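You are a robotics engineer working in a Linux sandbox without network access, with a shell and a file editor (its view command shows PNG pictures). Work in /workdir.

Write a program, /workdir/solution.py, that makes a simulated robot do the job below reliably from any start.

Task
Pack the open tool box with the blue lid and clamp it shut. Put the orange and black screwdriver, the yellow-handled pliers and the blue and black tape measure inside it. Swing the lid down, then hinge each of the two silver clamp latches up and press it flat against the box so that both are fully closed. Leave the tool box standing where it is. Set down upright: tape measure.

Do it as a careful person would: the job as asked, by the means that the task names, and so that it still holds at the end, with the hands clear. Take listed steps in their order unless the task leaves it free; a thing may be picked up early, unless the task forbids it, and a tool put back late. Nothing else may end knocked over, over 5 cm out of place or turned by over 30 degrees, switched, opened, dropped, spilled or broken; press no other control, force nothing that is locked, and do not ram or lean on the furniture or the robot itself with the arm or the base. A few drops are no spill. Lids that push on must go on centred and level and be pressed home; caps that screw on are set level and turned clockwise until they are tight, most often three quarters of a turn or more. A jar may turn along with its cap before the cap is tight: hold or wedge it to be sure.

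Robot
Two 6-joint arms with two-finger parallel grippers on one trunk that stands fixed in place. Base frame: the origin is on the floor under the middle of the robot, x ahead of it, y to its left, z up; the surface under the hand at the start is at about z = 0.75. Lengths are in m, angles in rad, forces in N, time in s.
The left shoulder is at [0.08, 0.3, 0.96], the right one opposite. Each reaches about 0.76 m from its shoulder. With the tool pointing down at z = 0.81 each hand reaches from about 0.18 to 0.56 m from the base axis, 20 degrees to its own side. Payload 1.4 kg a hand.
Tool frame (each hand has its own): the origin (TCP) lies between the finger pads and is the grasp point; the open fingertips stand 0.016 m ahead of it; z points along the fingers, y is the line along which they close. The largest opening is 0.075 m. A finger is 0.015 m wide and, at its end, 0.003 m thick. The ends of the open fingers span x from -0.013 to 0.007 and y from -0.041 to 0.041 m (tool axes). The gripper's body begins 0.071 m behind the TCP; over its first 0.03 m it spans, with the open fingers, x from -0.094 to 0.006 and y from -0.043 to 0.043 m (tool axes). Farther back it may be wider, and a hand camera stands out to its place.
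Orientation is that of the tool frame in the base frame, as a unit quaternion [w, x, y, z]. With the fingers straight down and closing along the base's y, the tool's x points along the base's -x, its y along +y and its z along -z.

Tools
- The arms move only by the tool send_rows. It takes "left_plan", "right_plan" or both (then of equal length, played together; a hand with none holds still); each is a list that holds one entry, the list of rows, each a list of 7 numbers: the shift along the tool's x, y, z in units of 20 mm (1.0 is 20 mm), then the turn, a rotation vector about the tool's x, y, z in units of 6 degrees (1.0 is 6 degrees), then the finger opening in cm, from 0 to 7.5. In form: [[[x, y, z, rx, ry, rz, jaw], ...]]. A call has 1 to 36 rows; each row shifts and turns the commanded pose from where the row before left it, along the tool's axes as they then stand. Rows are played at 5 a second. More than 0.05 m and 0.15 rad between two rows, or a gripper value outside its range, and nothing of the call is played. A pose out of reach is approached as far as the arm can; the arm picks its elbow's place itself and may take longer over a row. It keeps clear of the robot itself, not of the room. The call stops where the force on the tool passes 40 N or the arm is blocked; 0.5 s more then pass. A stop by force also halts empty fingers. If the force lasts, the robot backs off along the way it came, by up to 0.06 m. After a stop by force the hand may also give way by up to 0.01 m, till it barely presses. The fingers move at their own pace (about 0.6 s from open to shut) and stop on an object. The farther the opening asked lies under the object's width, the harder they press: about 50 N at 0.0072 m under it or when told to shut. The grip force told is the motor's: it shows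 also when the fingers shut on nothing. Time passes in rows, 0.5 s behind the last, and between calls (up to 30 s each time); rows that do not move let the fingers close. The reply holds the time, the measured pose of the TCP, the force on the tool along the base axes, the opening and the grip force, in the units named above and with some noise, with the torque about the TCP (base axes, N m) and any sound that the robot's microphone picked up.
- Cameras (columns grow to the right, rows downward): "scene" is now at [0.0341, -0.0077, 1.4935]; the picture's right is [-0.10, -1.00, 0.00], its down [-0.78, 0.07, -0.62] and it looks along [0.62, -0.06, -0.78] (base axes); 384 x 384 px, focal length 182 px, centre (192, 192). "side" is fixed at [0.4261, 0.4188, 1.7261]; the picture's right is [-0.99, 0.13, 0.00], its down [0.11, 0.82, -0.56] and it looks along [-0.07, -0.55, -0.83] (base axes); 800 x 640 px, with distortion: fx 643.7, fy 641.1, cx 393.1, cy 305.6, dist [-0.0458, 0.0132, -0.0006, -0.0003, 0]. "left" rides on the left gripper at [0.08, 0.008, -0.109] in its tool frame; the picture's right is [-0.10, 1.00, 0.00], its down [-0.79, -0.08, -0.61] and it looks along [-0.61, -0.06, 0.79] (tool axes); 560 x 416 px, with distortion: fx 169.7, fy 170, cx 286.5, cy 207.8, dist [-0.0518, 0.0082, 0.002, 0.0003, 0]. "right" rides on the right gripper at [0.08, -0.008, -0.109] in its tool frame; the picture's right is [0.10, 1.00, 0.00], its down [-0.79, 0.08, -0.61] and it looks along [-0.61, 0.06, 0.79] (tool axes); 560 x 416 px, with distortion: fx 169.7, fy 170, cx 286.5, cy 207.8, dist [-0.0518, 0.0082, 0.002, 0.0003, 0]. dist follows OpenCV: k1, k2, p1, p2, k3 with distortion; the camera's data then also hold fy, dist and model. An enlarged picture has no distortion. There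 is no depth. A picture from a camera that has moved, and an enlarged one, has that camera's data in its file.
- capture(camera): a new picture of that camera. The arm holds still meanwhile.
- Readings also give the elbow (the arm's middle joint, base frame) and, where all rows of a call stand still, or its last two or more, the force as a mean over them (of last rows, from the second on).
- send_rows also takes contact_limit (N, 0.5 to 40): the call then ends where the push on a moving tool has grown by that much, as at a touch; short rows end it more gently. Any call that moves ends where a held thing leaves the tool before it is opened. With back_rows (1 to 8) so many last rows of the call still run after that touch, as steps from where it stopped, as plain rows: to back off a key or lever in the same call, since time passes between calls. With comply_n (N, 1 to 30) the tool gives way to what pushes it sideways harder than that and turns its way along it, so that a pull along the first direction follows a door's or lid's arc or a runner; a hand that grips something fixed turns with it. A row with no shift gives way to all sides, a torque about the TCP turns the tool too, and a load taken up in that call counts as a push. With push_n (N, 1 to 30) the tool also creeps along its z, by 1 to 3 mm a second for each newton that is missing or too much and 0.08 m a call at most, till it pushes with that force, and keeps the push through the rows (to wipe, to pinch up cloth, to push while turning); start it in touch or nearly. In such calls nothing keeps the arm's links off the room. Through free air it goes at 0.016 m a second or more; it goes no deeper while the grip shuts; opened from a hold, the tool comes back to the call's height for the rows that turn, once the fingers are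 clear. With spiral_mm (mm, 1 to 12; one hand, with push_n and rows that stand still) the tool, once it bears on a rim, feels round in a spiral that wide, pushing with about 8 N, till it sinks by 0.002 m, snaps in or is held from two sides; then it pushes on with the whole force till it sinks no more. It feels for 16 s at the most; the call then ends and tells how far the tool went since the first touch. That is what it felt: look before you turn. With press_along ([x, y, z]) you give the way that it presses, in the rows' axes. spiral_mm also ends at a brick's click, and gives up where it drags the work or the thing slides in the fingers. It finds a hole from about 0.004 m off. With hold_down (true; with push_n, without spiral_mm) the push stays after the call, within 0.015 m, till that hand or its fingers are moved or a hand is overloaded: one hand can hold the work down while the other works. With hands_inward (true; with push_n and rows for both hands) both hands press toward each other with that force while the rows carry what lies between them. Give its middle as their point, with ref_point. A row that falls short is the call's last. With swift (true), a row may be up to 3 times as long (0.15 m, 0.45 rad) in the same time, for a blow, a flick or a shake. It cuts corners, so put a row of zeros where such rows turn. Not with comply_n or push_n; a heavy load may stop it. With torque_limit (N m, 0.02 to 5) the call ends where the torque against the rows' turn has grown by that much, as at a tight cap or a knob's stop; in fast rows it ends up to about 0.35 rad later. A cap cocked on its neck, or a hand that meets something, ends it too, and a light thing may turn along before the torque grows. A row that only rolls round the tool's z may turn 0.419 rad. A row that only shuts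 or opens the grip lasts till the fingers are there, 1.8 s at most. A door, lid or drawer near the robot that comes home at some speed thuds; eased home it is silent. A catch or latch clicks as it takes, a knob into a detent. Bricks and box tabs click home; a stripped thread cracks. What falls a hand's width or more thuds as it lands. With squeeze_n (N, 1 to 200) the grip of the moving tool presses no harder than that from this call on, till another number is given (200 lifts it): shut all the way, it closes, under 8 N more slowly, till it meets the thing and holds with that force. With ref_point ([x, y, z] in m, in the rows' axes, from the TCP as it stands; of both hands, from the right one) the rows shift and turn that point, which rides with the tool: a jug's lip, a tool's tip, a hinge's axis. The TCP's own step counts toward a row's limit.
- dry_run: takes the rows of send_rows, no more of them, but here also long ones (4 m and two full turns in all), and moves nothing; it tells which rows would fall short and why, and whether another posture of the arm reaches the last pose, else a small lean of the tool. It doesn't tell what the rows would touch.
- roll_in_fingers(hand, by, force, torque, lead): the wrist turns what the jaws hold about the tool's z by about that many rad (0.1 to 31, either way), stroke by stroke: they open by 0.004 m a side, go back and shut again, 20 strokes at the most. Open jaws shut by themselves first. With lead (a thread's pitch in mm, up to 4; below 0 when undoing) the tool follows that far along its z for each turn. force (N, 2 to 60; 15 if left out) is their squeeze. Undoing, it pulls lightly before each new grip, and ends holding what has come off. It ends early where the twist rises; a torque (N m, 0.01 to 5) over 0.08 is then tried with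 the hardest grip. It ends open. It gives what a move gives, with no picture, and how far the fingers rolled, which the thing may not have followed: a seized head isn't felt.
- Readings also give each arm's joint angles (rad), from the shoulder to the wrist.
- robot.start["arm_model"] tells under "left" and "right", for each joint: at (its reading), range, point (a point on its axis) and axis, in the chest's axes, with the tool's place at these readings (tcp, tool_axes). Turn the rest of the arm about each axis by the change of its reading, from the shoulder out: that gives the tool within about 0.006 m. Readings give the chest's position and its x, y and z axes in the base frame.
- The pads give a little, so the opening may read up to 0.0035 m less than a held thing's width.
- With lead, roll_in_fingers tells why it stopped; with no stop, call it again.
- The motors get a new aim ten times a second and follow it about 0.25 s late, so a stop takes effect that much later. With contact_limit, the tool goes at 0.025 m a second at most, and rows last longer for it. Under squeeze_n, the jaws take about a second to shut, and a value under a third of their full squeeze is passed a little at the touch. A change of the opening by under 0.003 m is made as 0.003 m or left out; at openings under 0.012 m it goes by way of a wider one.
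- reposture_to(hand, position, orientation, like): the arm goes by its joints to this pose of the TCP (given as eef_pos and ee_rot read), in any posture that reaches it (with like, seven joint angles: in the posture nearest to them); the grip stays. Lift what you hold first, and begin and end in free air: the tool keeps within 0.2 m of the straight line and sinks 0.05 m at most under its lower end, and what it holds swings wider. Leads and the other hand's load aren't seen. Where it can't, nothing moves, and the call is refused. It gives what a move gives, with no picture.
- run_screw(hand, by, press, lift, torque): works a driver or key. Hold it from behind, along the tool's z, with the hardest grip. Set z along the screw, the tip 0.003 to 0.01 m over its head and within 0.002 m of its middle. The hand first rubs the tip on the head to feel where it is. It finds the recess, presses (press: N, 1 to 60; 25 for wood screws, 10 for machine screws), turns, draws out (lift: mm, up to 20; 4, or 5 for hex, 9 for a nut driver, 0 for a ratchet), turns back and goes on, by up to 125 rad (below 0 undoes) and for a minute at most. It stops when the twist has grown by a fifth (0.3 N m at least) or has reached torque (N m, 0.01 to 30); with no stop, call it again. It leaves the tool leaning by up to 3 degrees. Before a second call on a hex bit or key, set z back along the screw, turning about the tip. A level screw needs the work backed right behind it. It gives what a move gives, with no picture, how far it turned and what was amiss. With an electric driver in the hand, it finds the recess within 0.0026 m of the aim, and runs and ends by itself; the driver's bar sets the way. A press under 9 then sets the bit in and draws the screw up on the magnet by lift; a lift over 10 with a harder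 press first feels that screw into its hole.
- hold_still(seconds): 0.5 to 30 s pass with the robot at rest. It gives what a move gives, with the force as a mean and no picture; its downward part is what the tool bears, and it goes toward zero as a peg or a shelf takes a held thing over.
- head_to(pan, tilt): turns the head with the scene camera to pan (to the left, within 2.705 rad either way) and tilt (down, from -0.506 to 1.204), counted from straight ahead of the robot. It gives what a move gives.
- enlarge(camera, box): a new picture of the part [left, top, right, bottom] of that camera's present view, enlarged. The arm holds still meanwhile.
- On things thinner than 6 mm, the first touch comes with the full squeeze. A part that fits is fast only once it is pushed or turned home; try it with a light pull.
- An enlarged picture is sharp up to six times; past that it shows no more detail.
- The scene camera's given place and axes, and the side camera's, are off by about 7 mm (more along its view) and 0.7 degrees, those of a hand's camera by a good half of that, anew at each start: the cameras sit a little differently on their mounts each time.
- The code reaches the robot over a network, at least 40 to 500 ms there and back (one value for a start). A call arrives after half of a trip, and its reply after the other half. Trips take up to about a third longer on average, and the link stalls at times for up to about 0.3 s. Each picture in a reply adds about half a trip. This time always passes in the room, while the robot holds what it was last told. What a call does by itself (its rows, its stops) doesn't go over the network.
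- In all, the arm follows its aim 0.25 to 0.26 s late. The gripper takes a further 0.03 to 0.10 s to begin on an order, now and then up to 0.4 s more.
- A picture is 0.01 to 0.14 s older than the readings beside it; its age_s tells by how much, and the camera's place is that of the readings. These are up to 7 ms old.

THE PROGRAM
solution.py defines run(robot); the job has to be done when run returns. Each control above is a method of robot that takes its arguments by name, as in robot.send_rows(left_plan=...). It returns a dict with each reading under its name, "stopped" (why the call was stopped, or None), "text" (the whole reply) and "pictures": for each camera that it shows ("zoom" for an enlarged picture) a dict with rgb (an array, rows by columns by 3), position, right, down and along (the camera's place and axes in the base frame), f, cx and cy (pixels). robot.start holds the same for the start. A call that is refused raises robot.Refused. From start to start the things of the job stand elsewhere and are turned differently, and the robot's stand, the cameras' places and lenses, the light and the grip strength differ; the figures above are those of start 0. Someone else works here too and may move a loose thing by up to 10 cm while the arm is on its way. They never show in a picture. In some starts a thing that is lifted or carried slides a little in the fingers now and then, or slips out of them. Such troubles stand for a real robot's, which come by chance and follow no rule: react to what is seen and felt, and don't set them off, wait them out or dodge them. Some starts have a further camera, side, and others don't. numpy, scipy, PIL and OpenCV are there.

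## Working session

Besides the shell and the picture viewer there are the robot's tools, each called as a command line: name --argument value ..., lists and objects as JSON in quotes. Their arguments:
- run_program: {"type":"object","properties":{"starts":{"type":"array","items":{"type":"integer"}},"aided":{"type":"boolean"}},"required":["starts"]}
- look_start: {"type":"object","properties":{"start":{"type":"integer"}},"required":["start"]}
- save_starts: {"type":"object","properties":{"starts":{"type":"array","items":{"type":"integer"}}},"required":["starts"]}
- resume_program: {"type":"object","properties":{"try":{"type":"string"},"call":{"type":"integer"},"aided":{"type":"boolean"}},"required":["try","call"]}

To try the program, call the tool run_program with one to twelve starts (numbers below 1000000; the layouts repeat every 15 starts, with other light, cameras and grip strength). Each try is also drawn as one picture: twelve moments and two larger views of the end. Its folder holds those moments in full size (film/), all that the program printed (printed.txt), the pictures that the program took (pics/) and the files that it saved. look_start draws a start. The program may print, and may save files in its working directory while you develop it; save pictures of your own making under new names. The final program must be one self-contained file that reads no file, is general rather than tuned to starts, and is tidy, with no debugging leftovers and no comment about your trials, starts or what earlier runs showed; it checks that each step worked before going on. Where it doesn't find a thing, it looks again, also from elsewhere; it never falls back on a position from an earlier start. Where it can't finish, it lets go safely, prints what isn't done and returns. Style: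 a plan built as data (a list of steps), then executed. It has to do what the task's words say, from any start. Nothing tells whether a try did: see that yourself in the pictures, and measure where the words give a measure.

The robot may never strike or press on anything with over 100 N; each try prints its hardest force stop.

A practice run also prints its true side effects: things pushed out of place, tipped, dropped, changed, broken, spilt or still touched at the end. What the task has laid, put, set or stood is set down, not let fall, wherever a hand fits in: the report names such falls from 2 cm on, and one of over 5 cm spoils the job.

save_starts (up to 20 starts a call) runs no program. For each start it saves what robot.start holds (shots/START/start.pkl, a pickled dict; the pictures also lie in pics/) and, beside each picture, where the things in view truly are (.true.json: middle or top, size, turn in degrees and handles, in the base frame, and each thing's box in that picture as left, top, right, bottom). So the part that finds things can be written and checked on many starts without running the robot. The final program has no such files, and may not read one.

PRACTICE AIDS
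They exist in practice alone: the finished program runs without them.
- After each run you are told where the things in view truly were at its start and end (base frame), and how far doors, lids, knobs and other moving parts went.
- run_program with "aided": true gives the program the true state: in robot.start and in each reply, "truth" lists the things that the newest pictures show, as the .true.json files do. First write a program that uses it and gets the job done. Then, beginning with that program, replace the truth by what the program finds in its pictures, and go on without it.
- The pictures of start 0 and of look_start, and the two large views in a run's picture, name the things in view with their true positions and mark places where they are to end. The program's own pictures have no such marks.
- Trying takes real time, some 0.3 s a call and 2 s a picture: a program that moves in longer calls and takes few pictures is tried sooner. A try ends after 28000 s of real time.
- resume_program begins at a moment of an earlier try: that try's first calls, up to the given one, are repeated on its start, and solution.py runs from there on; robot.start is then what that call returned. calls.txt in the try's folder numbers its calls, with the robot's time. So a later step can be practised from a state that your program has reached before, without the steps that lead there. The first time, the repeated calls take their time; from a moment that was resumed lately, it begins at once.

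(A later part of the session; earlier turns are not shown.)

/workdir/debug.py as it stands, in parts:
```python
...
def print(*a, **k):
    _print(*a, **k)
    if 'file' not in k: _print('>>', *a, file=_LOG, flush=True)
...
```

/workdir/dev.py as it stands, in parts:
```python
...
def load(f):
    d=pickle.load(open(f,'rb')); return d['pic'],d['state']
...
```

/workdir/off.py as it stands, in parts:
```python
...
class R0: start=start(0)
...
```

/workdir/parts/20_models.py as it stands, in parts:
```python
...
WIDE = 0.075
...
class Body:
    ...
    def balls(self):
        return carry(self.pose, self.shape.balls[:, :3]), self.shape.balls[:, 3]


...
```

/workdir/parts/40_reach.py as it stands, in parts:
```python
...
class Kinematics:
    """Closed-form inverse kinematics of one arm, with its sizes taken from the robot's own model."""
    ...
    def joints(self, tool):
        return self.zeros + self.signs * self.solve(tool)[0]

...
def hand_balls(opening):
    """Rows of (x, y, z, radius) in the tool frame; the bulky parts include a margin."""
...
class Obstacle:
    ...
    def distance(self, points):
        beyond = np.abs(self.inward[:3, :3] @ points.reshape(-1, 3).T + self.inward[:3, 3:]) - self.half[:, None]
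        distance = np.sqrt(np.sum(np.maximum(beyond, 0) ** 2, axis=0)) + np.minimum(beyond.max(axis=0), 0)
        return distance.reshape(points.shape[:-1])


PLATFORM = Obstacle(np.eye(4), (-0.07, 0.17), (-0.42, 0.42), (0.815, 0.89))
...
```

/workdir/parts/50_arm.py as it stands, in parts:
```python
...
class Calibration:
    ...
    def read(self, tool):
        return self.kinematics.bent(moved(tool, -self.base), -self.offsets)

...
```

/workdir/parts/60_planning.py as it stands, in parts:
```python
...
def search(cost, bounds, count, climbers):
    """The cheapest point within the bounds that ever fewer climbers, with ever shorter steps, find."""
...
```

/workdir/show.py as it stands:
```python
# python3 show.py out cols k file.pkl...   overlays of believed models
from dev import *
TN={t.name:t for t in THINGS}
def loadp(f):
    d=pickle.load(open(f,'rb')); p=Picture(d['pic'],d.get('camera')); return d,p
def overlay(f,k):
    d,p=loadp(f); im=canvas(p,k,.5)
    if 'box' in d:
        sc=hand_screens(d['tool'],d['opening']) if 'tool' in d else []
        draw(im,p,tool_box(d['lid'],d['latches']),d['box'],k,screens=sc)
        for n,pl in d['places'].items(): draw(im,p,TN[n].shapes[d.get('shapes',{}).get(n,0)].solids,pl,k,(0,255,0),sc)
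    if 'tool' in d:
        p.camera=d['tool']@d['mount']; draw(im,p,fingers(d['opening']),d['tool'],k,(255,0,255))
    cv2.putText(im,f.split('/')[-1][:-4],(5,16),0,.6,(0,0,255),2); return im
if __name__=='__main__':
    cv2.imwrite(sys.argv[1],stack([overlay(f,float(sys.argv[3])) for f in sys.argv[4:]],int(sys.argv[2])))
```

```bash
cd /workdir && cat parts/80_job.py; cat debug.py
```

```text
# ---------------------------------------------------------------------------------------------
# The job
# ---------------------------------------------------------------------------------------------

class Job:
    """The actions that the plan is made of. Each begins with both arms at rest."""

    def __init__(self, robot):
        self.arms = [Arm(robot, side) for side in ('left', 'right')]
        self.scene = Scene(robot)
        self.packed, self.clamped = set(), set()

    def screens(self):
        return [screen for arm in self.arms for screen in arm.screens()]

    def sight(self, arm):
        held = arm.load.carried(arm.pose).solids() if arm.load else []
        return arm.sight(self.scene.solids(), self.scene.box, self.scene.thing_screens() + held)

    def travel(self, arm, goal, opening, look):
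        """Takes a hand to a goal. It looks before the way gets tight, and again at the goal."""
        obstacles = self.scene.obstacles()
        path = route(arm, arm.pose, goal, obstacles, opening, arm.load)
        roomy = arm.room(path, obstacles, opening, arm.load) > 0.03
        split = max(np.nonzero(roomy)[0], default=0) + 1
        arm.move(*path[:split])
        look()
        arm.settle(path[split - 1], tolerance=0.004, rounds=2)
        if split < len(path):
            arm.move(*path[split:], step=0.015)
        arm.settle(goal, tolerance=0.003, rounds=2)
        look()

    def retire(self, arm):
        """Brings a hand, open and empty, to rest."""
        if arm.load:
            arm.put_down()
        if np.linalg.norm(difference(arm.pose, arm.rest)[0]) > 0.05:
            arm.lag[:] = arm.error[:] = 0
            if self.scene.box is None:
                arm.move(moved(arm.pose, 0.1 * Z), arm.rest)
            else:
                arm.move(*route(arm, arm.pose, arm.rest, self.scene.obstacles(), arm.opening))
            arm.grip(WIDE)

    def stand_back(self):
        """Takes the hands out of the way, and a look at the scene."""
        for arm in self.arms:
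            self.retire(arm)
        if self.scene.box is None:
            self.scene.find_box(self.screens())
        self.scene.look(self.screens())
        for thing in THINGS:
            if thing not in self.packed:
                self.find(thing, self.scene.picture)

    def find(self, thing, picture):
        if self.scene.find(thing, picture, self.screens()) and self.scene.inside(thing):
            self.packed.add(thing)

    def tour(self, arm, count):
        """Takes a hand to places from which its camera sees the box, and stops at each."""
        scene = self.scene
        for view in plan_views(arm, scene.box, scene.solids(), scene.obstacles(), count):
            arm.move(*route(arm, arm.pose, view, scene.obstacles(), WIDE), step=0.04)
            yield

    def calibrate(self, arm):
        """Shows the box to a hand's camera from several sides. That counts only if the box stays put."""
        scene, box = self.scene, self.scene.box
        arm.calibration = Calibration(arm.kinematics, arm.mount)
        sightings = sum(arm.learn(scene.solids(), box, scene.thing_screens()) for _ in self.tour(arm, 7))
        self.stand_back()
        arm.calibrated = sightings >= 4 and np.linalg.norm(difference(box, scene.box)[0]) < 0.004

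    def seek(self, thing):
        """Looks with the hands' cameras for a thing that the head's does not show."""
        for arm in self.arms:
            for _ in self.tour(arm, 5):
                self.find(thing, self.sight(arm))
                if thing in self.scene.bodies:
                    return self.retire(arm)
            self.retire(arm)
        raise Trouble(f'no camera shows the {thing.name}')

    def pack(self, thing):
        """Takes a thing into the box, or to a place on the table from where it can be taken there."""
        scene = self.scene
        if thing not in scene.bodies:
            self.seek(thing)
        if thing in self.packed:
            return
        later = [other for other in THINGS if other is not thing and other not in self.packed]
        transfer = plan_packing(self.arms, thing, scene.bodies[thing], scene.obstacles(thing), scene.box, later, scene.bare)
        origin = self.pick(thing, transfer)
        try:
            self.put(thing, transfer, transfer.release)
        except Trouble:
            if transfer.arm.holds(transfer.grip):
                self.put(thing, transfer, origin)
            raise

    def pick(self, thing, transfer):
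        """Grips a thing and lifts it a little. Gives the pose at which the hand could set it down again."""
        grip, arm, bodies = transfer.grip, transfer.arm, self.scene.bodies
        index, planned = bodies[thing].shape.grips.index(grip), bodies[thing].pose @ grip.spot

        def spot():
            return bodies[thing].pose @ bodies[thing].shape.grips[index].spot

        def look():
            there = self.scene.follow(thing, self.sight(arm), arm.screens())
            by, spin = np.linalg.norm(difference(planned, spot()), axis=1)
            if not there or by > 0.03 or spin > 15 * DEG:
                raise Trouble(f'the hand does not find the {thing.name} in the place expected')

        arm.jaw = grip.opening
        self.travel(arm, moved(planned @ transfer.grasp, HOVER * Z), grip.opening, look)
        grasp, upright = spot() @ transfer.grasp, bodies[thing].shape.upright
        origin = spot() @ inverse(transfer.load.pose @ grip.seat) if upright else grasp
        if upright:
            arm.settle(moved(grasp, HOVER * Z))
            arm.move(grasp, step=0.008)
            arm.settle(grasp)
        else:
            arm.lower(grasp)
        if arm.pose[2, 3] > grasp[2, 3] + 0.008:
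            arm.rise()
            raise Trouble(f'the fingers do not get down beside the {thing.name}')
        del bodies[thing]
        arm.load = transfer.load
        arm.grip(0, force=12, rows=6)
        arm.grip(0)
        if not arm.holds(grip):
            arm.let_go(grip.opening)
            raise Trouble(f'the fingers missed the {thing.name}')
        arm.move(moved(grasp, HOVER * Z), step=0.008)
        return origin

    def put(self, thing, transfer, release):
        grip, arm = transfer.grip, transfer.arm

        def look():
            self.sight(arm)
            if not arm.holds(grip):
                raise Trouble(f'the fingers have lost the {thing.name}')

        look()
        self.travel(arm, moved(release, HOVER * Z), grip.width, look)
        arm.lower(release)
        if arm.pose[2, 3] > release[2, 3] + 0.015:
            raise Trouble(f'something is in the way of the {thing.name}')
        self.scene.bodies[thing] = Body(arm.load.shape, self.scene.resting(arm.pose @ arm.load.pose))
        arm.let_go(grip.loose)

    def shut_lid(self):
        scene = self.scene
        obstacles = [Obstacle(scene.box, (-BOX_X, BOX_X), (-BOX_Y, BOX_Y), (0, RIM - 0.02))]
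        arm, sweep = plan_sweep(self.arms, partial(lid_sweep, scene.box, scene.lid),
                                [(end, flip) for end in (-1, 1) for flip in (0, np.pi)],
                                [(0, 45 * DEG), (15 * DEG, 33 * DEG), (0.14, 0.18)], obstacles, WIDE)
        entry = sweep[0] @ shift(z=-0.05)
        self.travel(arm, entry, WIDE, partial(self.sight, arm))
        arm.settle(entry)
        arm.move(sweep[0], step=0.01)
        arm.settle(sweep[0], tolerance=0.003, rounds=2)
        for stretch in np.split(sweep[1:], [4, 7, 10]):
            arm.move(*stretch, step=0.008)
            arm.settle(stretch[-1], tolerance=0.003, rounds=2)
        away = -unit(sweep[-1][:3, 2] * [1, 1, 0])
        arm.move(moved(sweep[-1], 0.04 * away), step=0.003)
        arm.move(moved(sweep[-1], 0.08 * away + 0.02 * Z), step=0.01)
        scene.lid = 0

    def raise_latch(self, side):
        scene = self.scene
        obstacles = [Obstacle(scene.box, (-BOX_X, BOX_X), (0.01 - BOX_Y, BOX_Y), (0, RIM + LID_THICK))]
        arm, sweep = plan_sweep(self.arms, partial(lifting_sweep, scene.box, side, scene.latches[side]), [(0,), (np.pi,)],
                                [(20 * DEG, 80 * DEG), (20 * DEG, 70 * DEG), (-10 * DEG, 10 * DEG)], obstacles, 0.064)
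        entry = sweep[0] @ shift(z=-0.035)
        arm.jaw = 0.064
        self.travel(arm, entry, arm.jaw, partial(self.sight, arm))
        arm.settle(entry)
        arm.move(sweep[0], step=0.008)
        arm.settle(sweep[0])
        arm.grip(0, force=6, rows=8)
        if abs(arm.opening - 0.04) < 0.006:
            for stretch in np.split(sweep[1:], 3):
                arm.move(*stretch, step=0.005)
                arm.settle(stretch[-1], tolerance=0.003, rounds=2)
            scene.latches[side] = LATCH_RAISED
        arm.grip(0.064, rows=4)
        arm.move(arm.pose @ shift(z=-0.04), step=0.01)

    def clamp_latch(self, side):
        scene = self.scene
        arm, sweep = plan_sweep(self.arms, partial(clamping_sweep, scene.box, side), [(0,), (np.pi,)],
                                [(31 * DEG, 39 * DEG)], [], WIDE)
        self.travel(arm, sweep[0], WIDE, partial(self.sight, arm))
        arm.settle(sweep[0])
        for goal in sweep[1:]:
            arm.move(goal, step=0.005)
            arm.settle(goal, tolerance=0.002, rounds=2)
        for force in (8, 14, 20, 26, 33, 40):
            arm.grip(0, force=force, rows=5)
            if 'click' in arm.text:
                self.clamped.add(side)
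                scene.latches[side] = 0
                break
        arm.grip(WIDE, rows=4)
        arm.move(*sweep[1::-1], step=0.008)


@dataclass
class Step:
    title: str
    action: Callable[[], None]
    done: Callable[[], bool]
    attempts: int = 4


def build_plan(job):
    scene = job.scene
    plan = [Step('find the tool box', job.stand_back, lambda: scene.box is not None)]
    plan += [Step(f'calibrate the {arm.side} arm', partial(job.calibrate, arm), lambda arm=arm: arm.calibrated, 2)
             for arm in job.arms]
    plan += [Step(f'put the {thing.name} in the box', partial(job.pack, thing), partial(job.packed.__contains__, thing), 6)
             for thing in THINGS]
    plan += [Step('swing the lid down', job.shut_lid, lambda: scene.lid == 0)]
    for side, name in ((-1, 'left'), (1, 'right')):
        plan += [Step(f'hinge the {name} latch up', partial(job.raise_latch, side),
                      lambda side=side: scene.latches[side] < 30 * DEG),
                 Step(f'press the {name} latch flat', partial(job.clamp_latch, side), partial(job.clamped.__contains__, side))]
    return plan


def carry_out(plan, job):
    """Works at the first step whose check fails, until there is none or it has had its attempts. Gives what is left."""
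    while (left := [step for step in plan if not step.done()]) and left[0].attempts:
        step = left[0]
        step.attempts -= 1
        attempt(step.action, step.title)
        attempt(job.stand_back, 'stand back')
    return left


def attempt(action, title):
    try:
        action()
    except Trouble as trouble:
        print(f'While trying to {title}: {trouble}.')


def run(robot):
    job = Job(robot)
    left = carry_out(build_plan(job), job)
    print('Not done: ' + '; '.join(step.title for step in left) + '.' if left else 'The tool box is packed and clamped shut.')


# ======================= development only =======================
import pickle as _pk, sys as _sys, time as _time
np.set_printoptions(precision=4, suppress=True, linewidth=200)
_D = dict(n=0, truth={}, clock=0)
def _mm(a, b):
    s, r = difference(a, b); return 'mm %s deg %s' % ((s * 1e3).round(1), (r / DEG).round(1))
def _truth(name, key='centre'):
    return _D['truth'].get((name, key))
def _tbox():
    t = _truth('tool box', 'top')
    lid = _truth('tool box lid')
    if lid is None: return None
    ax = np.array(lid['axis']); yaw = np.arctan2(-ax[1], -ax[0])
    return pose([*lid['pivot'][:2], TABLE]) @ turn(Z, yaw) @ shift(y=-.102)
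def _state():
    o = []
    B = _tbox()
    if B is None: return ''
    o.append('box %s %.0f' % (B[:2, 3].round(3), heading(B) / DEG))
    for n in ('tool box lid', 'left tool box latch', 'right tool box latch'):
        if _truth(n): o.append('%.1f' % _truth(n)['now'])
    for n in ('cross screwdriver', 'pliers', 'tape measure'):
        t = _truth(n)
        if t: o.append('%s %s y%.0f t%.0f' % (n[:4], (carry(inverse(B), t['centre'])[0] * 1e3).round().astype(int), wrap(t['yaw'] * DEG - heading(B)) / DEG, t['tilt']))
    return ' | '.join(o)
class _Proxy:
    def __init__(s, r): s.r, s.start, s.Refused = r, r.start, r.Refused; s.note(r.start)
    def note(s, rep):
        _D['clock'] = rep.get('clock', _D['clock'])
        tr = rep.get('truth') or []
        for t in (tr['things'] if isinstance(tr, dict) else tr):
            _D['truth'][t['name'], 'top' if 'top' in t else 'centre'] = t
    def __getattr__(s, name):
        def call(**k):
            rep = getattr(s.r, name)(**k); s.note(rep); _D['calls'] = _D.get('calls', 0) + 1
            if name in ('capture', 'enlarge'): _D['pic'] = next(iter(rep['pictures'].values()))
            if name == 'capture' and k['camera'] == 'scene': _D['whole'] = Picture(_D['pic'])
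            if name == 'send_rows':
                odd = [l for l in rep['text'].splitlines() if not l.startswith(('left_', 'right_', 'clock', 'chest', 'head'))]
                odd = [l for l in odd if l.strip() and 'rows played' not in l and 'stops so far' not in l]
                if odd and any(w in ' '.join(odd) for w in ('heard', 'reach', 'stop', 'short', 'clear', 'itself')): _log('TEXT', ' / '.join(l for l in odd if 'joints allow' not in l)[:200])
            return rep
        return call
def _wrap(cls, name, after=None, before=None):
    old = getattr(cls, name) if isinstance(cls, type) else cls[name]
    def new(*a, **k):
        if before: before(*a, **k)
        r = old(*a, **k)
        if after: after(r, *a, **k)
        return r
    if isinstance(cls, type): setattr(cls, name, new)
    else: cls[name] = new
def _keep(tag, **k):
    _D['n'] += 1; name = '%03d_%s.pkl' % (_D['n'], tag)
    _pk.dump(dict(pic=_D['pic'], truth=dict(_D['truth']), **k), open(name, 'wb')); return name
_LOG = open('log.txt', 'w')
def _log(*a): print('[%d %.0fs]' % (_D.get('calls', 0), _D['clock']), *a, file=_LOG, flush=True)
_print = print
def print(*a, **k):
    _print(*a, **k)
    if 'file' not in k: _print('>>', *a, file=_LOG, flush=True)
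def _S(job): return dict(box=job.scene.box, lid=job.scene.lid, latches=dict(job.scene.latches), places={t.name: b.pose for t, b in job.scene.bodies.items()}, shapes={t.name: t.shapes.index(b.shape) for t, b in job.scene.bodies.items()})
def _A(arm): return dict(side=arm.side, tool=arm.pose, reading=arm.reading, opening=arm.opening, mount=arm.calibration.mount, amounts=arm.calibration.amounts, load=arm.load and (_D['thing'].name, _D['thing'].shapes.index(arm.load.shape), arm.load.pose))
def _fit_done(r, *a, **k): _D['fit'] = r
_wrap(globals(), 'best_fit', _fit_done)
_wrap(globals(), 'best_of', lambda r, *a, **k: _D.update(best=r))
_wrap(Fit, '__init__', lambda r, fit, *a, **k: _D.update(last=fit))
def _inhand(arm):
    if not arm.load: return ''
    th, T = _D['thing'], _D['T']; t = _truth({'screwdriver': 'cross screwdriver'}.get(th.name, th.name))
    if not t: return ''
    exp = arm.pose @ arm.load.pose; mid = {'screwdriver': (.056, 0, .0155), 'pliers': (0, 0, .008), 'tape measure': (0, 0, .033)}[th.name]
    return 'INHAND off %s tilt %.0f vs %.0f yaw %.0f vs %.0f' % (((carry(inverse(exp), t['centre'])[0] - mid) * 1e3).round(), t['tilt'], np.arccos(exp[2, 2].clip(-1, 1)) / DEG, t['yaw'], heading(exp) / DEG)
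def _sight(pic, arm, solids, frame, screens=()):
    f = _D['last']
    _log(_keep('sight', camera=pic.camera, **_A(arm), **_S(_D['job'])), arm.side, 'sup %.2f n %d' % (f.support, f.count), 'err', (arm.error[0] * 1e3).round(1), (arm.error[1] / DEG).round(1), _inhand(arm))
def _presight(arm, *a, **k): _D['was'] = arm.pose
_wrap(Arm, 'sight', _sight)
def _learnt(r, arm, *a):
    f, n, c = _D['fit'], _D['last'], arm.calibration
    _log(_keep('learn', camera=arm.pose @ c.mount, **_A(arm), **_S(_D['job'])), arm.side, r, 'sup %.2f n %d fing %.2f n %d' % (f.support, f.count, n.support, n.count), 'chg', _mm(_D['was'], arm.pose), 'base', (c.base * 1e3).round(), 'off', (c.offsets / DEG).round(1), 'mnt', ((c.mount - arm.mount)[:3, 3] * 1e3).round(1))
_wrap(Arm, 'learn', _learnt, _presight)
def _rel(p): l = inverse(_D['job'].scene.box) @ p; return '%s y%.0f' % ((l[:3, 3] * 1e3).round().astype(int), heading(l) / DEG)
def _found(r, scene, thing, picture, screens):
    f = _D['best']; _log('  find', thing.name, r, f and 'sup %.2f n %d' % (f.support, f.count), r and (thing.shapes.index(scene.bodies[thing].shape), _rel(scene.bodies[thing].pose)))
_wrap(Scene, 'find', _found)
def _followed(r, scene, thing, picture, screens):
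    f = _D['best']; _log('  follow', r, 'sup %.2f n %d' % (f.support, f.count), thing.shapes.index(scene.bodies[thing].shape), _rel(f.pose))
_wrap(Scene, 'follow', _followed)
_wrap(Scene, 'look', lambda r, scene, screens: _log(_keep('scene', camera=scene.picture.camera, hands=[_A(a) for a in _D['job'].arms], **_S(_D['job'])), 'box', scene.box[:2, 3].round(3), '%.1f lid %.0f' % (heading(scene.box) / DEG, scene.lid / DEG), '\n      TRUE', _state()))
def _settled(r, arm, goal, *a, **k): _log('  settle', _mm(goal, arm.pose), 'lag', (arm.lag[0] * 1e3).round())
#_wrap(Arm, 'settle', _settled)
def _lowered(r, arm, goal, **k): _log('  lowered', _mm(goal, arm.pose), 'aim-read', ((arm.aim - arm.reading)[:3, 3] * 1e3).round(), 'F', arm.force, 'fz', _D['fz'][-11:])
_wrap(Arm, 'lower', _lowered, lambda *a, **k: _D.update(fz=[]))
_wrap(Arm, 'take', lambda r, arm, rep: _D.setdefault('fz', []).append(round(arm.force[2])))
_wrap(Arm, 'grip', lambda r, arm, opening, force=200, rows=3: _log('  grip', opening, force, '-> %.4f' % arm.opening))
def _planned(T, arms, thing, body, *a): _D.update(T=T, thing=thing); _log('PLAN', thing.name, 'grip', body.shape.grips.index(T.grip), T.arm.side, 'rating %.2f' % T.rating, 'z', T.grasp[:3, 2].round(2), 'y', T.grasp[:3, 1].round(2), 'rest', _rel(T.release @ T.load.pose))
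_wrap(globals(), 'plan_packing', _planned)
def _swept(r, arms, poses, choices, bounds, obstacles, opening):
    l = inverse(_D['job'].scene.box) @ r[1]; _log('SWEEP', r[0].side, 'rating %.2f' % r[0].rating(r[1], obstacles, opening).min(), 'z', l[0][:3, 2].round(2), l[-1][:3, 2].round(2), 'x', l[-1][:3, 0].round(2))
_wrap(globals(), 'plan_sweep', _swept)
_wrap(globals(), 'attempt', None, lambda action, title: title != 'stand back' and _log('=====', title))
def _zoom(r, job):
    sc = job.scene
    if sc.lid == 0:
        for side in (-1, 1):
            h = sc.robot.r.start; whole = _D['whole']; c = whole.pixels(carry(sc.box, [side * LATCH_X, -.12, .11]))[0]
            sc.robot.enlarge(camera='scene', box=[int(c[0]) - 32, int(c[1]) - 32, int(c[0]) + 32, int(c[1]) + 32])
            _keep('latch', camera=sc.camera_error @ Picture(_D['pic']).camera, side=side, **_S(job))
_wrap(Job, 'stand_back', _zoom)
def _init(r, job, robot): _D['job'] = job
_wrap(Job, '__init__', _init)
_run = run
def run(robot):
    _run(_Proxy(robot)); _log('END', _state())
```

```bash
cd /workdir && cat off.py && cat > t8.py <<'E'
import pickle, numpy as np, collections, re
d=pickle.load(open('runs/023_start6/dry.pkl','rb'))
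print(len(d))
c=collections.Counter(re.sub(r'[-\d\.]+','#',t) for _,t in d)
for k,v in c.most_common(12): print(v, repr(k[:400]))
print(d[0])
E
python3 t8.py; tail -40 solution.py
```

```text
# offline harness: rebuild scene/arms from a *_scene.pkl
exec(open('/workdir/show.py').read().split("if __name__")[0].replace("# python3","#"))
for f in('50_arm','60_planning','70_scene','80_job'): exec(open('/workdir/parts/%s.py'%f).read())
class R0: start=start(0)
def tbox(d):
    lid=d['truth'][('tool box lid','centre')]; ax=np.array(lid['axis']); yaw=np.arctan2(-ax[1],-ax[0])
    return pose([*lid['pivot'][:2],TABLE])@turn(Z,yaw)@shift(y=-.102)
def rebuild(f):
    d,p=loadp(f); job=Job(R0); sc=job.scene; sc.box,sc.lid,sc.latches,sc.picture=d['box'],d['lid'],d['latches'],p
    sc.bodies={TN[n]:Body(TN[n].shapes[d.get('shapes',{}).get(n,0)],v) for n,v in d['places'].items()}
    for a,h in zip(job.arms,d['hands']):
        a.reading,a.opening,a.calibrated=h['reading'],h['opening'],True
        if 'amounts' in h: a.calibration.adopt(h['amounts'])
    return d,p,job
def rel(B,T): l=inverse(B)@T; return '%s y%.0f'%((l[:3,3]*1e3).round().astype(int),heading(l)/DEG)
260
218 'every row is in reach'
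22 "right hand would fall short: row # (row #: the arm would meet the robot's body; short by # m and # rad; no clear posture reaches the last pose from here; it does with the tool turned by [#, #, #] rad about the base axes)"
9 "right hand would fall short: row # (row #: the arm would meet the robot's body; short by # m and # rad; no clear posture reaches the last pose from here)"
3 'right hand would fall short: row # (row #: joint # at its end (# is at the shoulder); short by # m and # rad; another posture of the arm reaches the last pose)'
2 'right hand would fall short: row #, # (row #: joint # at its end (# is at the shoulder); short by # m and # rad; another posture of the arm reaches the last pose)'
2 "right hand would fall short: row #, # (row #: the arm would meet the robot's body; short by # m and # rad; no clear posture reaches the last pose from here; it does with the tool turned by [#, #, #] rad about the base axes)"
1 'right hand would fall short: row #, # (row #: joint # at its end (# is at the shoulder); short by # m and # rad; no clear posture reaches the last pose from here)'
1 "right hand would fall short: row #, # (row #: the arm would meet the robot's body; short by # m and # rad; no clear posture reaches the last pose from here)"
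1 "right hand would fall short: row # (row #: the arm would meet the robot's body; short by # m and # rad; another posture of the arm reaches the last pose)"
1 'right hand would fall short: row #, # (row #: joint # at its end (# is at the shoulder); short by # m and # rad; no clear posture reaches the last pose from here; it does with the tool turned by [#, #, #] rad about the base axes)'
(array([[-0.56373691, -0.47650772,  0.67464146,  0.31864862],
       [-0.21031743,  0.87269318,  0.44065086, -0.19540043],
       [-0.79872854,  0.1065223 , -0.59218724,  0.86667483],
       [ 0.        ,  0.        ,  0.        ,  1.        ]]), 'every row is in reach')
def box_obstacles(box, lid, latches):
    return [Obstacle(box, *wall) for wall in WALLS] + [
        Obstacle(box @ lid_frame(lid), (-BOX_X, BOX_X), (-0.202, 0), (0, LID_THICK)),
        Obstacle(box @ lid_frame(lid), (-0.07, 0.07), (-0.112, -0.092), (0, 0.085))] + [
        Obstacle(box @ latch_frame(side, angle), (-0.025, 0.025), (-0.023, 0.004), (-0.005, 0.052))
        for side, angle in latches.items()]


def bounding(frame, points):
    return Obstacle(frame, *zip(points.min(axis=0), points.max(axis=0)))


def body_obstacles(body):
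    groups = [[solid.corners for solid in body.shape.solids if (solid.colour is None) == steel] for steel in (False, True)]
    return [bounding(body.pose, np.vstack(group)) for group in groups if group]


def clearance(centres, radii, obstacles):
    least = np.ones(centres.shape[:-2])
    for obstacle in obstacles:
        least = np.minimum(least, (obstacle.distance(centres) - radii).min(axis=-1))
    return least
import pickle
def run(robot):
    st=robot.start; k=Kinematics(st['arm_model']['right'],np.array(st['chest position']))
    w,x,y,z=st['right_ee_rot']; cur=pose(st['right_eef_pos'],Rotation.from_quat([x,y,z,w]).as_matrix())
    rng=np.random.default_rng(1); N=200000
    p=rng.uniform([.12,-.4,.765,-.9,-.9,-3.1],[.36,.1,.95,.9,.9,3.1],(N,6))
    T=pose(p[:,:3])@turn(Y,p[:,3])@turn(X,p[:,4])@turn(Z,p[:,5])@DOWN
    T=T[k.margin(T,np.zeros(6))>.1]
    c,r=k.balls(T,WIDE); d=PLATFORM.distance(c)-r; m=d.min(axis=1)
    T=T[(m>-.02)&(m<.045)][:260]; out=[]
    for t in T:
        via=moved(t,[.08,0,.0]); rows=[]
        for a,b in ((cur,via),(via,t)):
            by,spin=difference(a,b); rows.append([*(by@a[:3,:3]/.02),*(spin@a[:3,:3]/(6*DEG)),7.5])
        rep=robot.dry_run(right_plan=[rows]); out.append((t,rep['text']))
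    pickle.dump(out,open('dry.pkl','wb'))
    for t,x in out[:3]: print(x)
    print({k:v for k,v in rep.items() if k!='text'})
```

```bash
cd /workdir && export OMP_NUM_THREADS=1 OPENBLAS_NUM_THREADS=1; cat > t8.py <<'E'
exec(open('off.py').read())
import pickle,re
d=pickle.load(open('runs/023_start6/dry.pkl','rb'))
st=R0.start; k=Kinematics(st['arm_model']['right'],np.array(st['chest position']))
rows=[]
for T,t in d:
    if 'joint' in t: continue
    bad='body' in t
    c,r=k.balls(T,WIDE); dist=PLATFORM.distance(c)-r; i=dist.argmin()
    sh=re.search(r'short by ([\d.]+) m and ([\d.]+)',t)
    rows.append((dist[i],bad,i,c[i].round(3),T[:3,3].round(3),T[:3,2].round(2),T[:3,0].round(2),sh.groups() if sh else '', t[30:42] if bad else '',k.joints(T).round(2)))
rows.sort(key=lambda r:r[0])
n=len(hand_balls(WIDE)); print(n)
for r in rows:
    if r[1] or r[0]<0.0: print('%.3f'%r[0],*r[1:9])
E
python3 t8.py
```

```text
50
-0.020 True 31 [ 0.165 -0.247  0.877] [ 0.166 -0.315  0.838] [ 0.12 -0.32 -0.94] [-0.99  0.05 -0.14] ('0.074', '0.0') ow 2 (row 2:
-0.020 True 49 [ 0.165 -0.128  0.805] [ 0.18  -0.269  0.767] [-0.44 -0.74 -0.5 ] [-0.76  0.61 -0.24] ('0.015', '0.0') ow 2 (row 2:
-0.019 True 18 [ 0.133 -0.356  0.873] [ 0.171 -0.34   0.869] [-0.43 -0.03 -0.9 ] [ 0.3  -0.95 -0.11] ('0.011', '0.0') ow 2 (row 2:
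-0.019 True 18 [0.154 0.087 0.842] [0.183 0.073 0.816] [-0.64  0.56 -0.53] [-0.59 -0.8  -0.13] ('0.016', '0.0') ow 2 (row 2:
-0.019 True 18 [ 0.154 -0.231  0.866] [ 0.174 -0.265  0.878] [-0.59 -0.25 -0.77] [-0.76 -0.13  0.63] ('0.006', '0.0') ow 2 (row 2:
-0.018 False 34 [ 0.166 -0.045  0.887] [ 0.25  -0.088  0.873] [ 0.68  0.22 -0.7 ] [ 0.15 -0.98 -0.16]  
-0.018 True 49 [ 0.096 -0.321  0.902] [ 0.209 -0.228  0.903] [ 0.65  0.48 -0.59] [-0.42 -0.42 -0.8 ] ('0.017', '0.0') ow 2 (row 2:
-0.018 True 49 [ 0.074 -0.257  0.902] [ 0.205 -0.293  0.848] [ 0.45 -0.52 -0.73] [-0.89 -0.27 -0.36] ('0.039', '0.0') ow 2 (row 2:
-0.018 False 49 [ 0.182 -0.175  0.892] [ 0.315 -0.221  0.85 ] [ 0.56 -0.18 -0.81] [-0.75  0.29 -0.59]  
-0.017 True 35 [ 0.168 -0.399  0.883] [ 0.232 -0.335  0.941] [ 0.51  0.76 -0.41] [ 0.75 -0.16  0.64] ('0.01', '0.0') ow 2 (row 2:
-0.017 False 35 [0.168 0.088 0.876] [0.273 0.072 0.894] [ 0.7   0.22 -0.68] [ 0.54 -0.78  0.31]  
-0.017 False 24 [ 0.154 -0.24   0.881] [ 0.2   -0.229  0.877] [ 0.17  0.66 -0.73] [ 0.13 -0.75 -0.65]  
-0.017 False 49 [ 0.122 -0.249  0.903] [ 0.226 -0.299  0.813] [ 0.18 -0.26 -0.95] [-0.95  0.22 -0.24]  
-0.017 False 35 [ 0.166 -0.06   0.888] [ 0.27  -0.053  0.861] [ 0.33 -0.19 -0.92] [ 0.84 -0.39  0.38]  
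-0.016 False 18 [0.136 0.083 0.877] [0.177 0.088 0.883] [-0.24  0.43 -0.87] [ 0.09 -0.88 -0.46]  
-0.016 True 49 [ 0.125 -0.434  0.871] [ 0.218 -0.38   0.772] [ 0.05  0.39 -0.92] [-0.99 -0.1  -0.1 ] ('0.036', '0.0') ow 2 (row 2:
-0.015 True 0 [ 0.157 -0.225  0.829] [ 0.172 -0.197  0.856] [-0.63  0.48 -0.61] [-0.77 -0.26  0.59] ('0.014', '0.0') ow 2 (row 2:
-0.015 False 18 [ 0.157 -0.115  0.874] [ 0.188 -0.127  0.849] [-0.49  0.76 -0.42] [-0.67 -0.64 -0.38]  
-0.014 True 13 [ 0.171 -0.139  0.824] [ 0.204 -0.073  0.799] [-0.12  0.68 -0.73] [-0.58  0.55  0.6 ] ('0.007', '0.0') ow 2 (row 2:
-0.014 False 0 [ 0.158 -0.321  0.872] [ 0.191 -0.299  0.86 ] [-0.39 -0.44 -0.81] [-0.64  0.76 -0.1 ]  
-0.014 True 5 [ 0.161 -0.299  0.88 ] [ 0.139 -0.331  0.904] [-0.31 -0.54 -0.79] [ 0.58 -0.76  0.29] ('0.058', '0.0') ow 2 (row 2:
-0.014 True 35 [ 0.053 -0.318  0.891] [ 0.158 -0.306  0.912] [ 0.71 -0.23 -0.66] [ 0.59 -0.3   0.75] ('0.015', '0.244') ow 1, 2 (row
-0.014 False 18 [0.124 0.094 0.879] [0.157 0.072 0.869] [-0.26  0.55 -0.8 ] [-0.64 -0.71 -0.28]  
-0.013 True 24 [ 0.165 -0.185  0.831] [ 0.181 -0.227  0.815] [-0.34 -0.23 -0.91] [-0.8  -0.45  0.4 ] ('0.014', '0.0') ow 2 (row 2:
-0.013 False 18 [ 0.103 -0.003  0.879] [ 0.123 -0.026  0.906] [ 0.59  0.13 -0.8 ] [-0.45 -0.77 -0.45]  
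-0.013 True 18 [ 0.12  -0.153  0.879] [ 0.135 -0.186  0.899] [ 0.46  0.08 -0.88] [-0.75 -0.5  -0.44] ('0.031', '0.105') ow 1, 2 (row
-0.013 False 0 [0.146 0.071 0.879] [0.168 0.094 0.905] [ 0.24  0.25 -0.94] [-0.76  0.65 -0.02]  
-0.013 False 0 [ 0.16  -0.389  0.88 ] [ 0.201 -0.391  0.881] [-0.27 -0.06 -0.96] [-0.04  1.   -0.05]  
-0.012 False 4 [ 0.163 -0.197  0.874] [ 0.191 -0.165  0.875] [ 0.07  0.13 -0.99] [-0.77  0.63  0.03]  
-0.012 False 49 [ 0.176 -0.053  0.907] [ 0.279 -0.009  0.813] [ 0.45 -0.23 -0.86] [-0.58 -0.81 -0.08]  
-0.012 True 18 [ 0.16  -0.145  0.864] [ 0.192 -0.166  0.881] [-0.28 -0.5  -0.82] [-0.7  -0.48  0.53] ('0.004', '0.0') ow 2 (row 2:
-0.012 True 35 [ 0.155 -0.203  0.893] [ 0.197 -0.289  0.942] [ 0.48 -0.71 -0.51] [-0.35 -0.69  0.63] ('0.008', '0.0') ow 2 (row 2:
-0.012 False 35 [0.088 0.018 0.893] [0.18  0.07  0.915] [ 0.69  0.2  -0.7 ] [ 0.73 -0.13  0.67]  
-0.012 False 34 [ 0.173 -0.049  0.891] [ 0.215 -0.02   0.81 ] [-0.34 -0.13 -0.93] [ 0.93 -0.23 -0.3 ]  
-0.012 False 24 [ 0.166 -0.083  0.881] [ 0.187 -0.125  0.868] [ 0.   -0.14 -0.99] [-0.89 -0.45  0.06]  
-0.012 False 49 [ 0.188 -0.151  0.866] [ 0.318 -0.154  0.797] [ 0.43  0.05 -0.9 ] [-0.9   0.11 -0.42]  
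-0.012 False 49 [ 0.115 -0.27   0.908] [ 0.249 -0.211  0.898] [ 0.53  0.7  -0.48] [-0.81  0.26 -0.52]  
-0.011 True 6 [ 0.166 -0.178  0.818] [ 0.16  -0.143  0.785] [-0.33 -0.35 -0.88] [-0.94  0.14  0.3 ] ('0.012', '0.0') ow 2 (row 2:
-0.011 True 13 [ 0.174 -0.134  0.892] [ 0.202 -0.083  0.841] [-0.3   0.48 -0.83] [-0.32  0.76  0.56] ('0.005', '0.0') ow 2 (row 2:
-0.010 True 44 [0.187 0.037 0.819] [0.288 0.017 0.767] [ 0.31 -0.11 -0.94] [ 0.82 -0.46  0.33] ('0.005', '0.0') ow 2 (row 2:
-0.010 False 18 [ 0.162 -0.247  0.874] [ 0.19  -0.269  0.853] [-0.56  0.51 -0.65] [-0.68 -0.73  0.02]  
-0.010 False 49 [ 0.19  -0.265  0.866] [ 0.319 -0.195  0.867] [ 0.67  0.44 -0.59] [-0.56 -0.21 -0.8 ]  
-0.010 False 25 [ 0.167 -0.237  0.888] [ 0.21  -0.263  0.891] [ 0.35 -0.24 -0.91] [-0.25 -0.96  0.15]  
-0.010 False 21 [0.164 0.055 0.875] [0.202 0.07  0.87 ] [-0.48  0.69 -0.54] [ 0.31 -0.44 -0.84]  
-0.009 False 1 [ 0.145 -0.398  0.883] [ 0.186 -0.396  0.884] [-0.32  0.57 -0.76] [0.01 0.8  0.6 ]  
-0.009 False 27 [ 0.172 -0.216  0.889] [ 0.187 -0.273  0.892] [ 0.12 -0.61 -0.78] [-0.96 -0.28  0.07]  
-0.009 True 36 [ 0.187 -0.223  0.809] [ 0.212 -0.148  0.768] [ 0.01  0.75 -0.66] [-0.25  0.64  0.73] ('0.015', '0.0') ow 2 (row 2:
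-0.009 False 19 [ 0.164 -0.112  0.87 ] [ 0.205 -0.106  0.87 ] [-0.42  0.7  -0.59] [ 0.17 -0.57 -0.8 ]  
-0.009 False 35 [ 0.109 -0.041  0.896] [ 0.213 -0.037  0.926] [ 0.75 -0.18 -0.64] [ 0.53 -0.42  0.73]  
-0.008 False 0 [ 0.146 -0.115  0.884] [ 0.121 -0.144  0.899] [-0.42  0.36 -0.83] [ 0.54 -0.64 -0.55]  
-0.008 False 13 [ 0.177 -0.273  0.883] [ 0.203 -0.234  0.821] [-0.13 -0.   -0.99] [-0.74  0.67  0.09]  
-0.008 True 18 [ 0.165 -0.353  0.834] [ 0.184 -0.39   0.835] [-0.3   0.16 -0.94] [-0.9  -0.37  0.23] ('0.004', '0.0') ow 2 (row 2:
-0.007 True 38 [ 0.186 -0.237  0.901] [ 0.238 -0.285  0.849] [ 0.54 -0.27 -0.8 ] [-0.64 -0.75 -0.18] ('0.005', '0.0') ow 2 (row 2:
-0.007 True 11 [ 0.17  -0.339  0.894] [ 0.236 -0.33   0.898] [ 0.62 -0.35 -0.7 ] [ 0.36  0.92 -0.15] ('0.008', '0.0') ow 2 (row 2:
-0.007 False 44 [ 0.19  -0.025  0.872] [ 0.305 -0.014  0.879] [ 0.75  0.06 -0.66] [ 0.64 -0.28  0.71]  
-0.006 False 6 [ 0.172 -0.212  0.835] [ 0.206 -0.182  0.819] [-0.32  0.58 -0.75] [-0.3   0.68  0.66]  
-0.006 False 26 [ 0.159 -0.214  0.892] [ 0.208 -0.227  0.915] [ 0.68 -0.14 -0.72] [ 0.17 -0.93  0.34]  
-0.006 False 27 [0.169 0.064 0.895] [0.19  0.016 0.867] [ 0.49 -0.02 -0.87] [-0.87 -0.12 -0.48]  
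-0.006 False 18 [ 0.099 -0.176  0.886] [ 0.14  -0.169  0.886] [-0.37  0.29 -0.88] [ 0.08 -0.94 -0.34]  
-0.006 False 49 [ 0.148 -0.324  0.914] [ 0.279 -0.345  0.853] [ 0.55 -0.67 -0.49] [-0.76 -0.65  0.04]  
-0.005 False 4 [0.17  0.054 0.887] [0.168 0.087 0.914] [ 0.22  0.72 -0.66] [-0.97  0.1  -0.21]  
-0.005 False 31 [ 0.18  -0.138  0.821] [ 0.236 -0.123  0.77 ] [ 0.12  0.5  -0.86] [-0.21 -0.84 -0.51]  
-0.004 False 28 [ 0.175 -0.144  0.895] [ 0.232 -0.137  0.874] [ 0.25  0.52 -0.82] [ 0.21 -0.86 -0.47]  
-0.004 False 49 [ 0.189 -0.313  0.907] [ 0.22  -0.251  0.778] [-0.27  0.75 -0.61] [-0.7   0.29  0.66]  
-0.004 True 35 [ 0.168 -0.255  0.901] [ 0.133 -0.356  0.916] [-0.31 -0.58 -0.76] [-0.68 -0.42  0.6 ] ('0.02', '0.0') ow 2 (row 2:
-0.004 False 23 [ 0.168 -0.147  0.892] [ 0.214 -0.147  0.894] [ 0.16 -0.57 -0.81] [ 0.36 -0.73  0.59]  
-0.003 False 49 [ 0.164 -0.016  0.917] [ 0.256 -0.032  0.804] [ 0.38  0.48 -0.79] [-0.53  0.81  0.23]  
-0.003 False 18 [0.116 0.038 0.89 ] [0.137 0.052 0.922] [ 0.14  0.65 -0.75] [ 0.75 -0.56 -0.35]  
-0.003 False 53 [ 0.186 -0.175  0.935] [ 0.353 -0.141  0.77 ] [ 0.71  0.23 -0.66] [ 0.26 -0.96 -0.06]  
-0.002 False 17 [ 0.149 -0.408  0.903] [ 0.252 -0.375  0.908] [ 0.35  0.78 -0.53] [0.61 0.24 0.75]  
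-0.002 False 19 [ 0.144 -0.07   0.891] [ 0.142 -0.104  0.915] [-0.51 -0.2  -0.83] [-0.84  0.28  0.45]  
-0.002 False 35 [ 0.183 -0.271  0.857] [ 0.256 -0.31   0.789] [-0.08  0.11 -0.99] [ 0.41 -0.9  -0.14]  
-0.002 True 22 [ 0.174 -0.124  0.818] [ 0.191 -0.162  0.811] [-0.67 -0.32 -0.68] [-0.58 -0.35  0.74] ('0.009', '0.0') ow 2 (row 2:
-0.002 True 19 [ 0.136 -0.163  0.891] [ 0.12  -0.159  0.929] [-0.58  0.51 -0.64] [0.51 0.83 0.2 ] ('0.025', '0.0') ow 2 (row 2:
-0.001 False 6 [ 0.177 -0.032  0.884] [0.191 0.013 0.872] [ 0.3   0.06 -0.95] [-0.93  0.24 -0.28]  
-0.001 True 12 [ 0.162 -0.321  0.9  ] [ 0.235 -0.313  0.911] [ 0.62 -0.27 -0.73] [0.5  0.86 0.11] ('0.013', '0.0') ow 2 (row 2:
-0.001 False 23 [ 0.164 -0.123  0.895] [ 0.196 -0.092  0.908] [ 0.16  0.39 -0.91] [ 0.93 -0.37 -0.  ]  
-0.001 False 13 [ 0.184 -0.135  0.893] [ 0.231 -0.106  0.839] [-0.03  0.21 -0.98] [-0.3   0.93  0.21]  
-0.000 False 1 [ 0.168 -0.378  0.892] [ 0.207 -0.363  0.896] [-0.33  0.22 -0.92] [-0.31  0.89  0.33]  
-0.000 False 35 [ 0.161 -0.291  0.905] [ 0.196 -0.389  0.934] [ 0.34 -0.67 -0.66] [-0.39 -0.74  0.55]  
-0.000 False 44 [0.196 0.051 0.894] [0.307 0.018 0.882] [ 0.66 -0.01 -0.75] [ 0.54 -0.68  0.49]  
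0.007 True 1 [ 0.16  -0.351  0.899] [ 0.126 -0.345  0.922] [-0.24 -0.54 -0.81] [ 0.12 -0.84  0.53] ('0.049', '0.0') ow 2 (row 2:
0.022 True 1 [ 0.102 -0.169  0.915] [ 0.133 -0.154  0.936] [ 0.05  0.38 -0.93] [-0.51  0.81  0.3 ] ('0.01', '0.0') ow 2 (row 2:
0.023 True 0 [ 0.121 -0.401  0.916] [ 0.14  -0.376  0.943] [ 0.57 -0.07 -0.82] [-0.52  0.74 -0.42] ('0.031', '0.157') ow 1, 2 (row
0.025 True 20 [ 0.195 -0.199  0.902] [ 0.209 -0.237  0.898] [ 0.3   0.34 -0.89] [-0.9  -0.22 -0.39] ('0.045', '0.0') ow 2 (row 2:
0.026 True 49 [ 0.125 -0.269  0.946] [ 0.254 -0.294  0.88 ] [ 0.41 -0.33 -0.85] [-0.91 -0.16 -0.38] ('0.013', '0.0') ow 2 (row 2:
0.033 True 31 [ 0.214 -0.236  0.908] [ 0.262 -0.296  0.913] [ 0.66 -0.48 -0.58] [-0.71 -0.63 -0.3 ] ('0.012', '0.0') ow 2 (row 2:
0.037 True 9 [ 0.212 -0.342  0.914] [ 0.242 -0.296  0.894] [ 0.32  0.16 -0.93] [-0.85  0.49 -0.2 ] ('0.005', '0.0') ow 2 (row 2:
```

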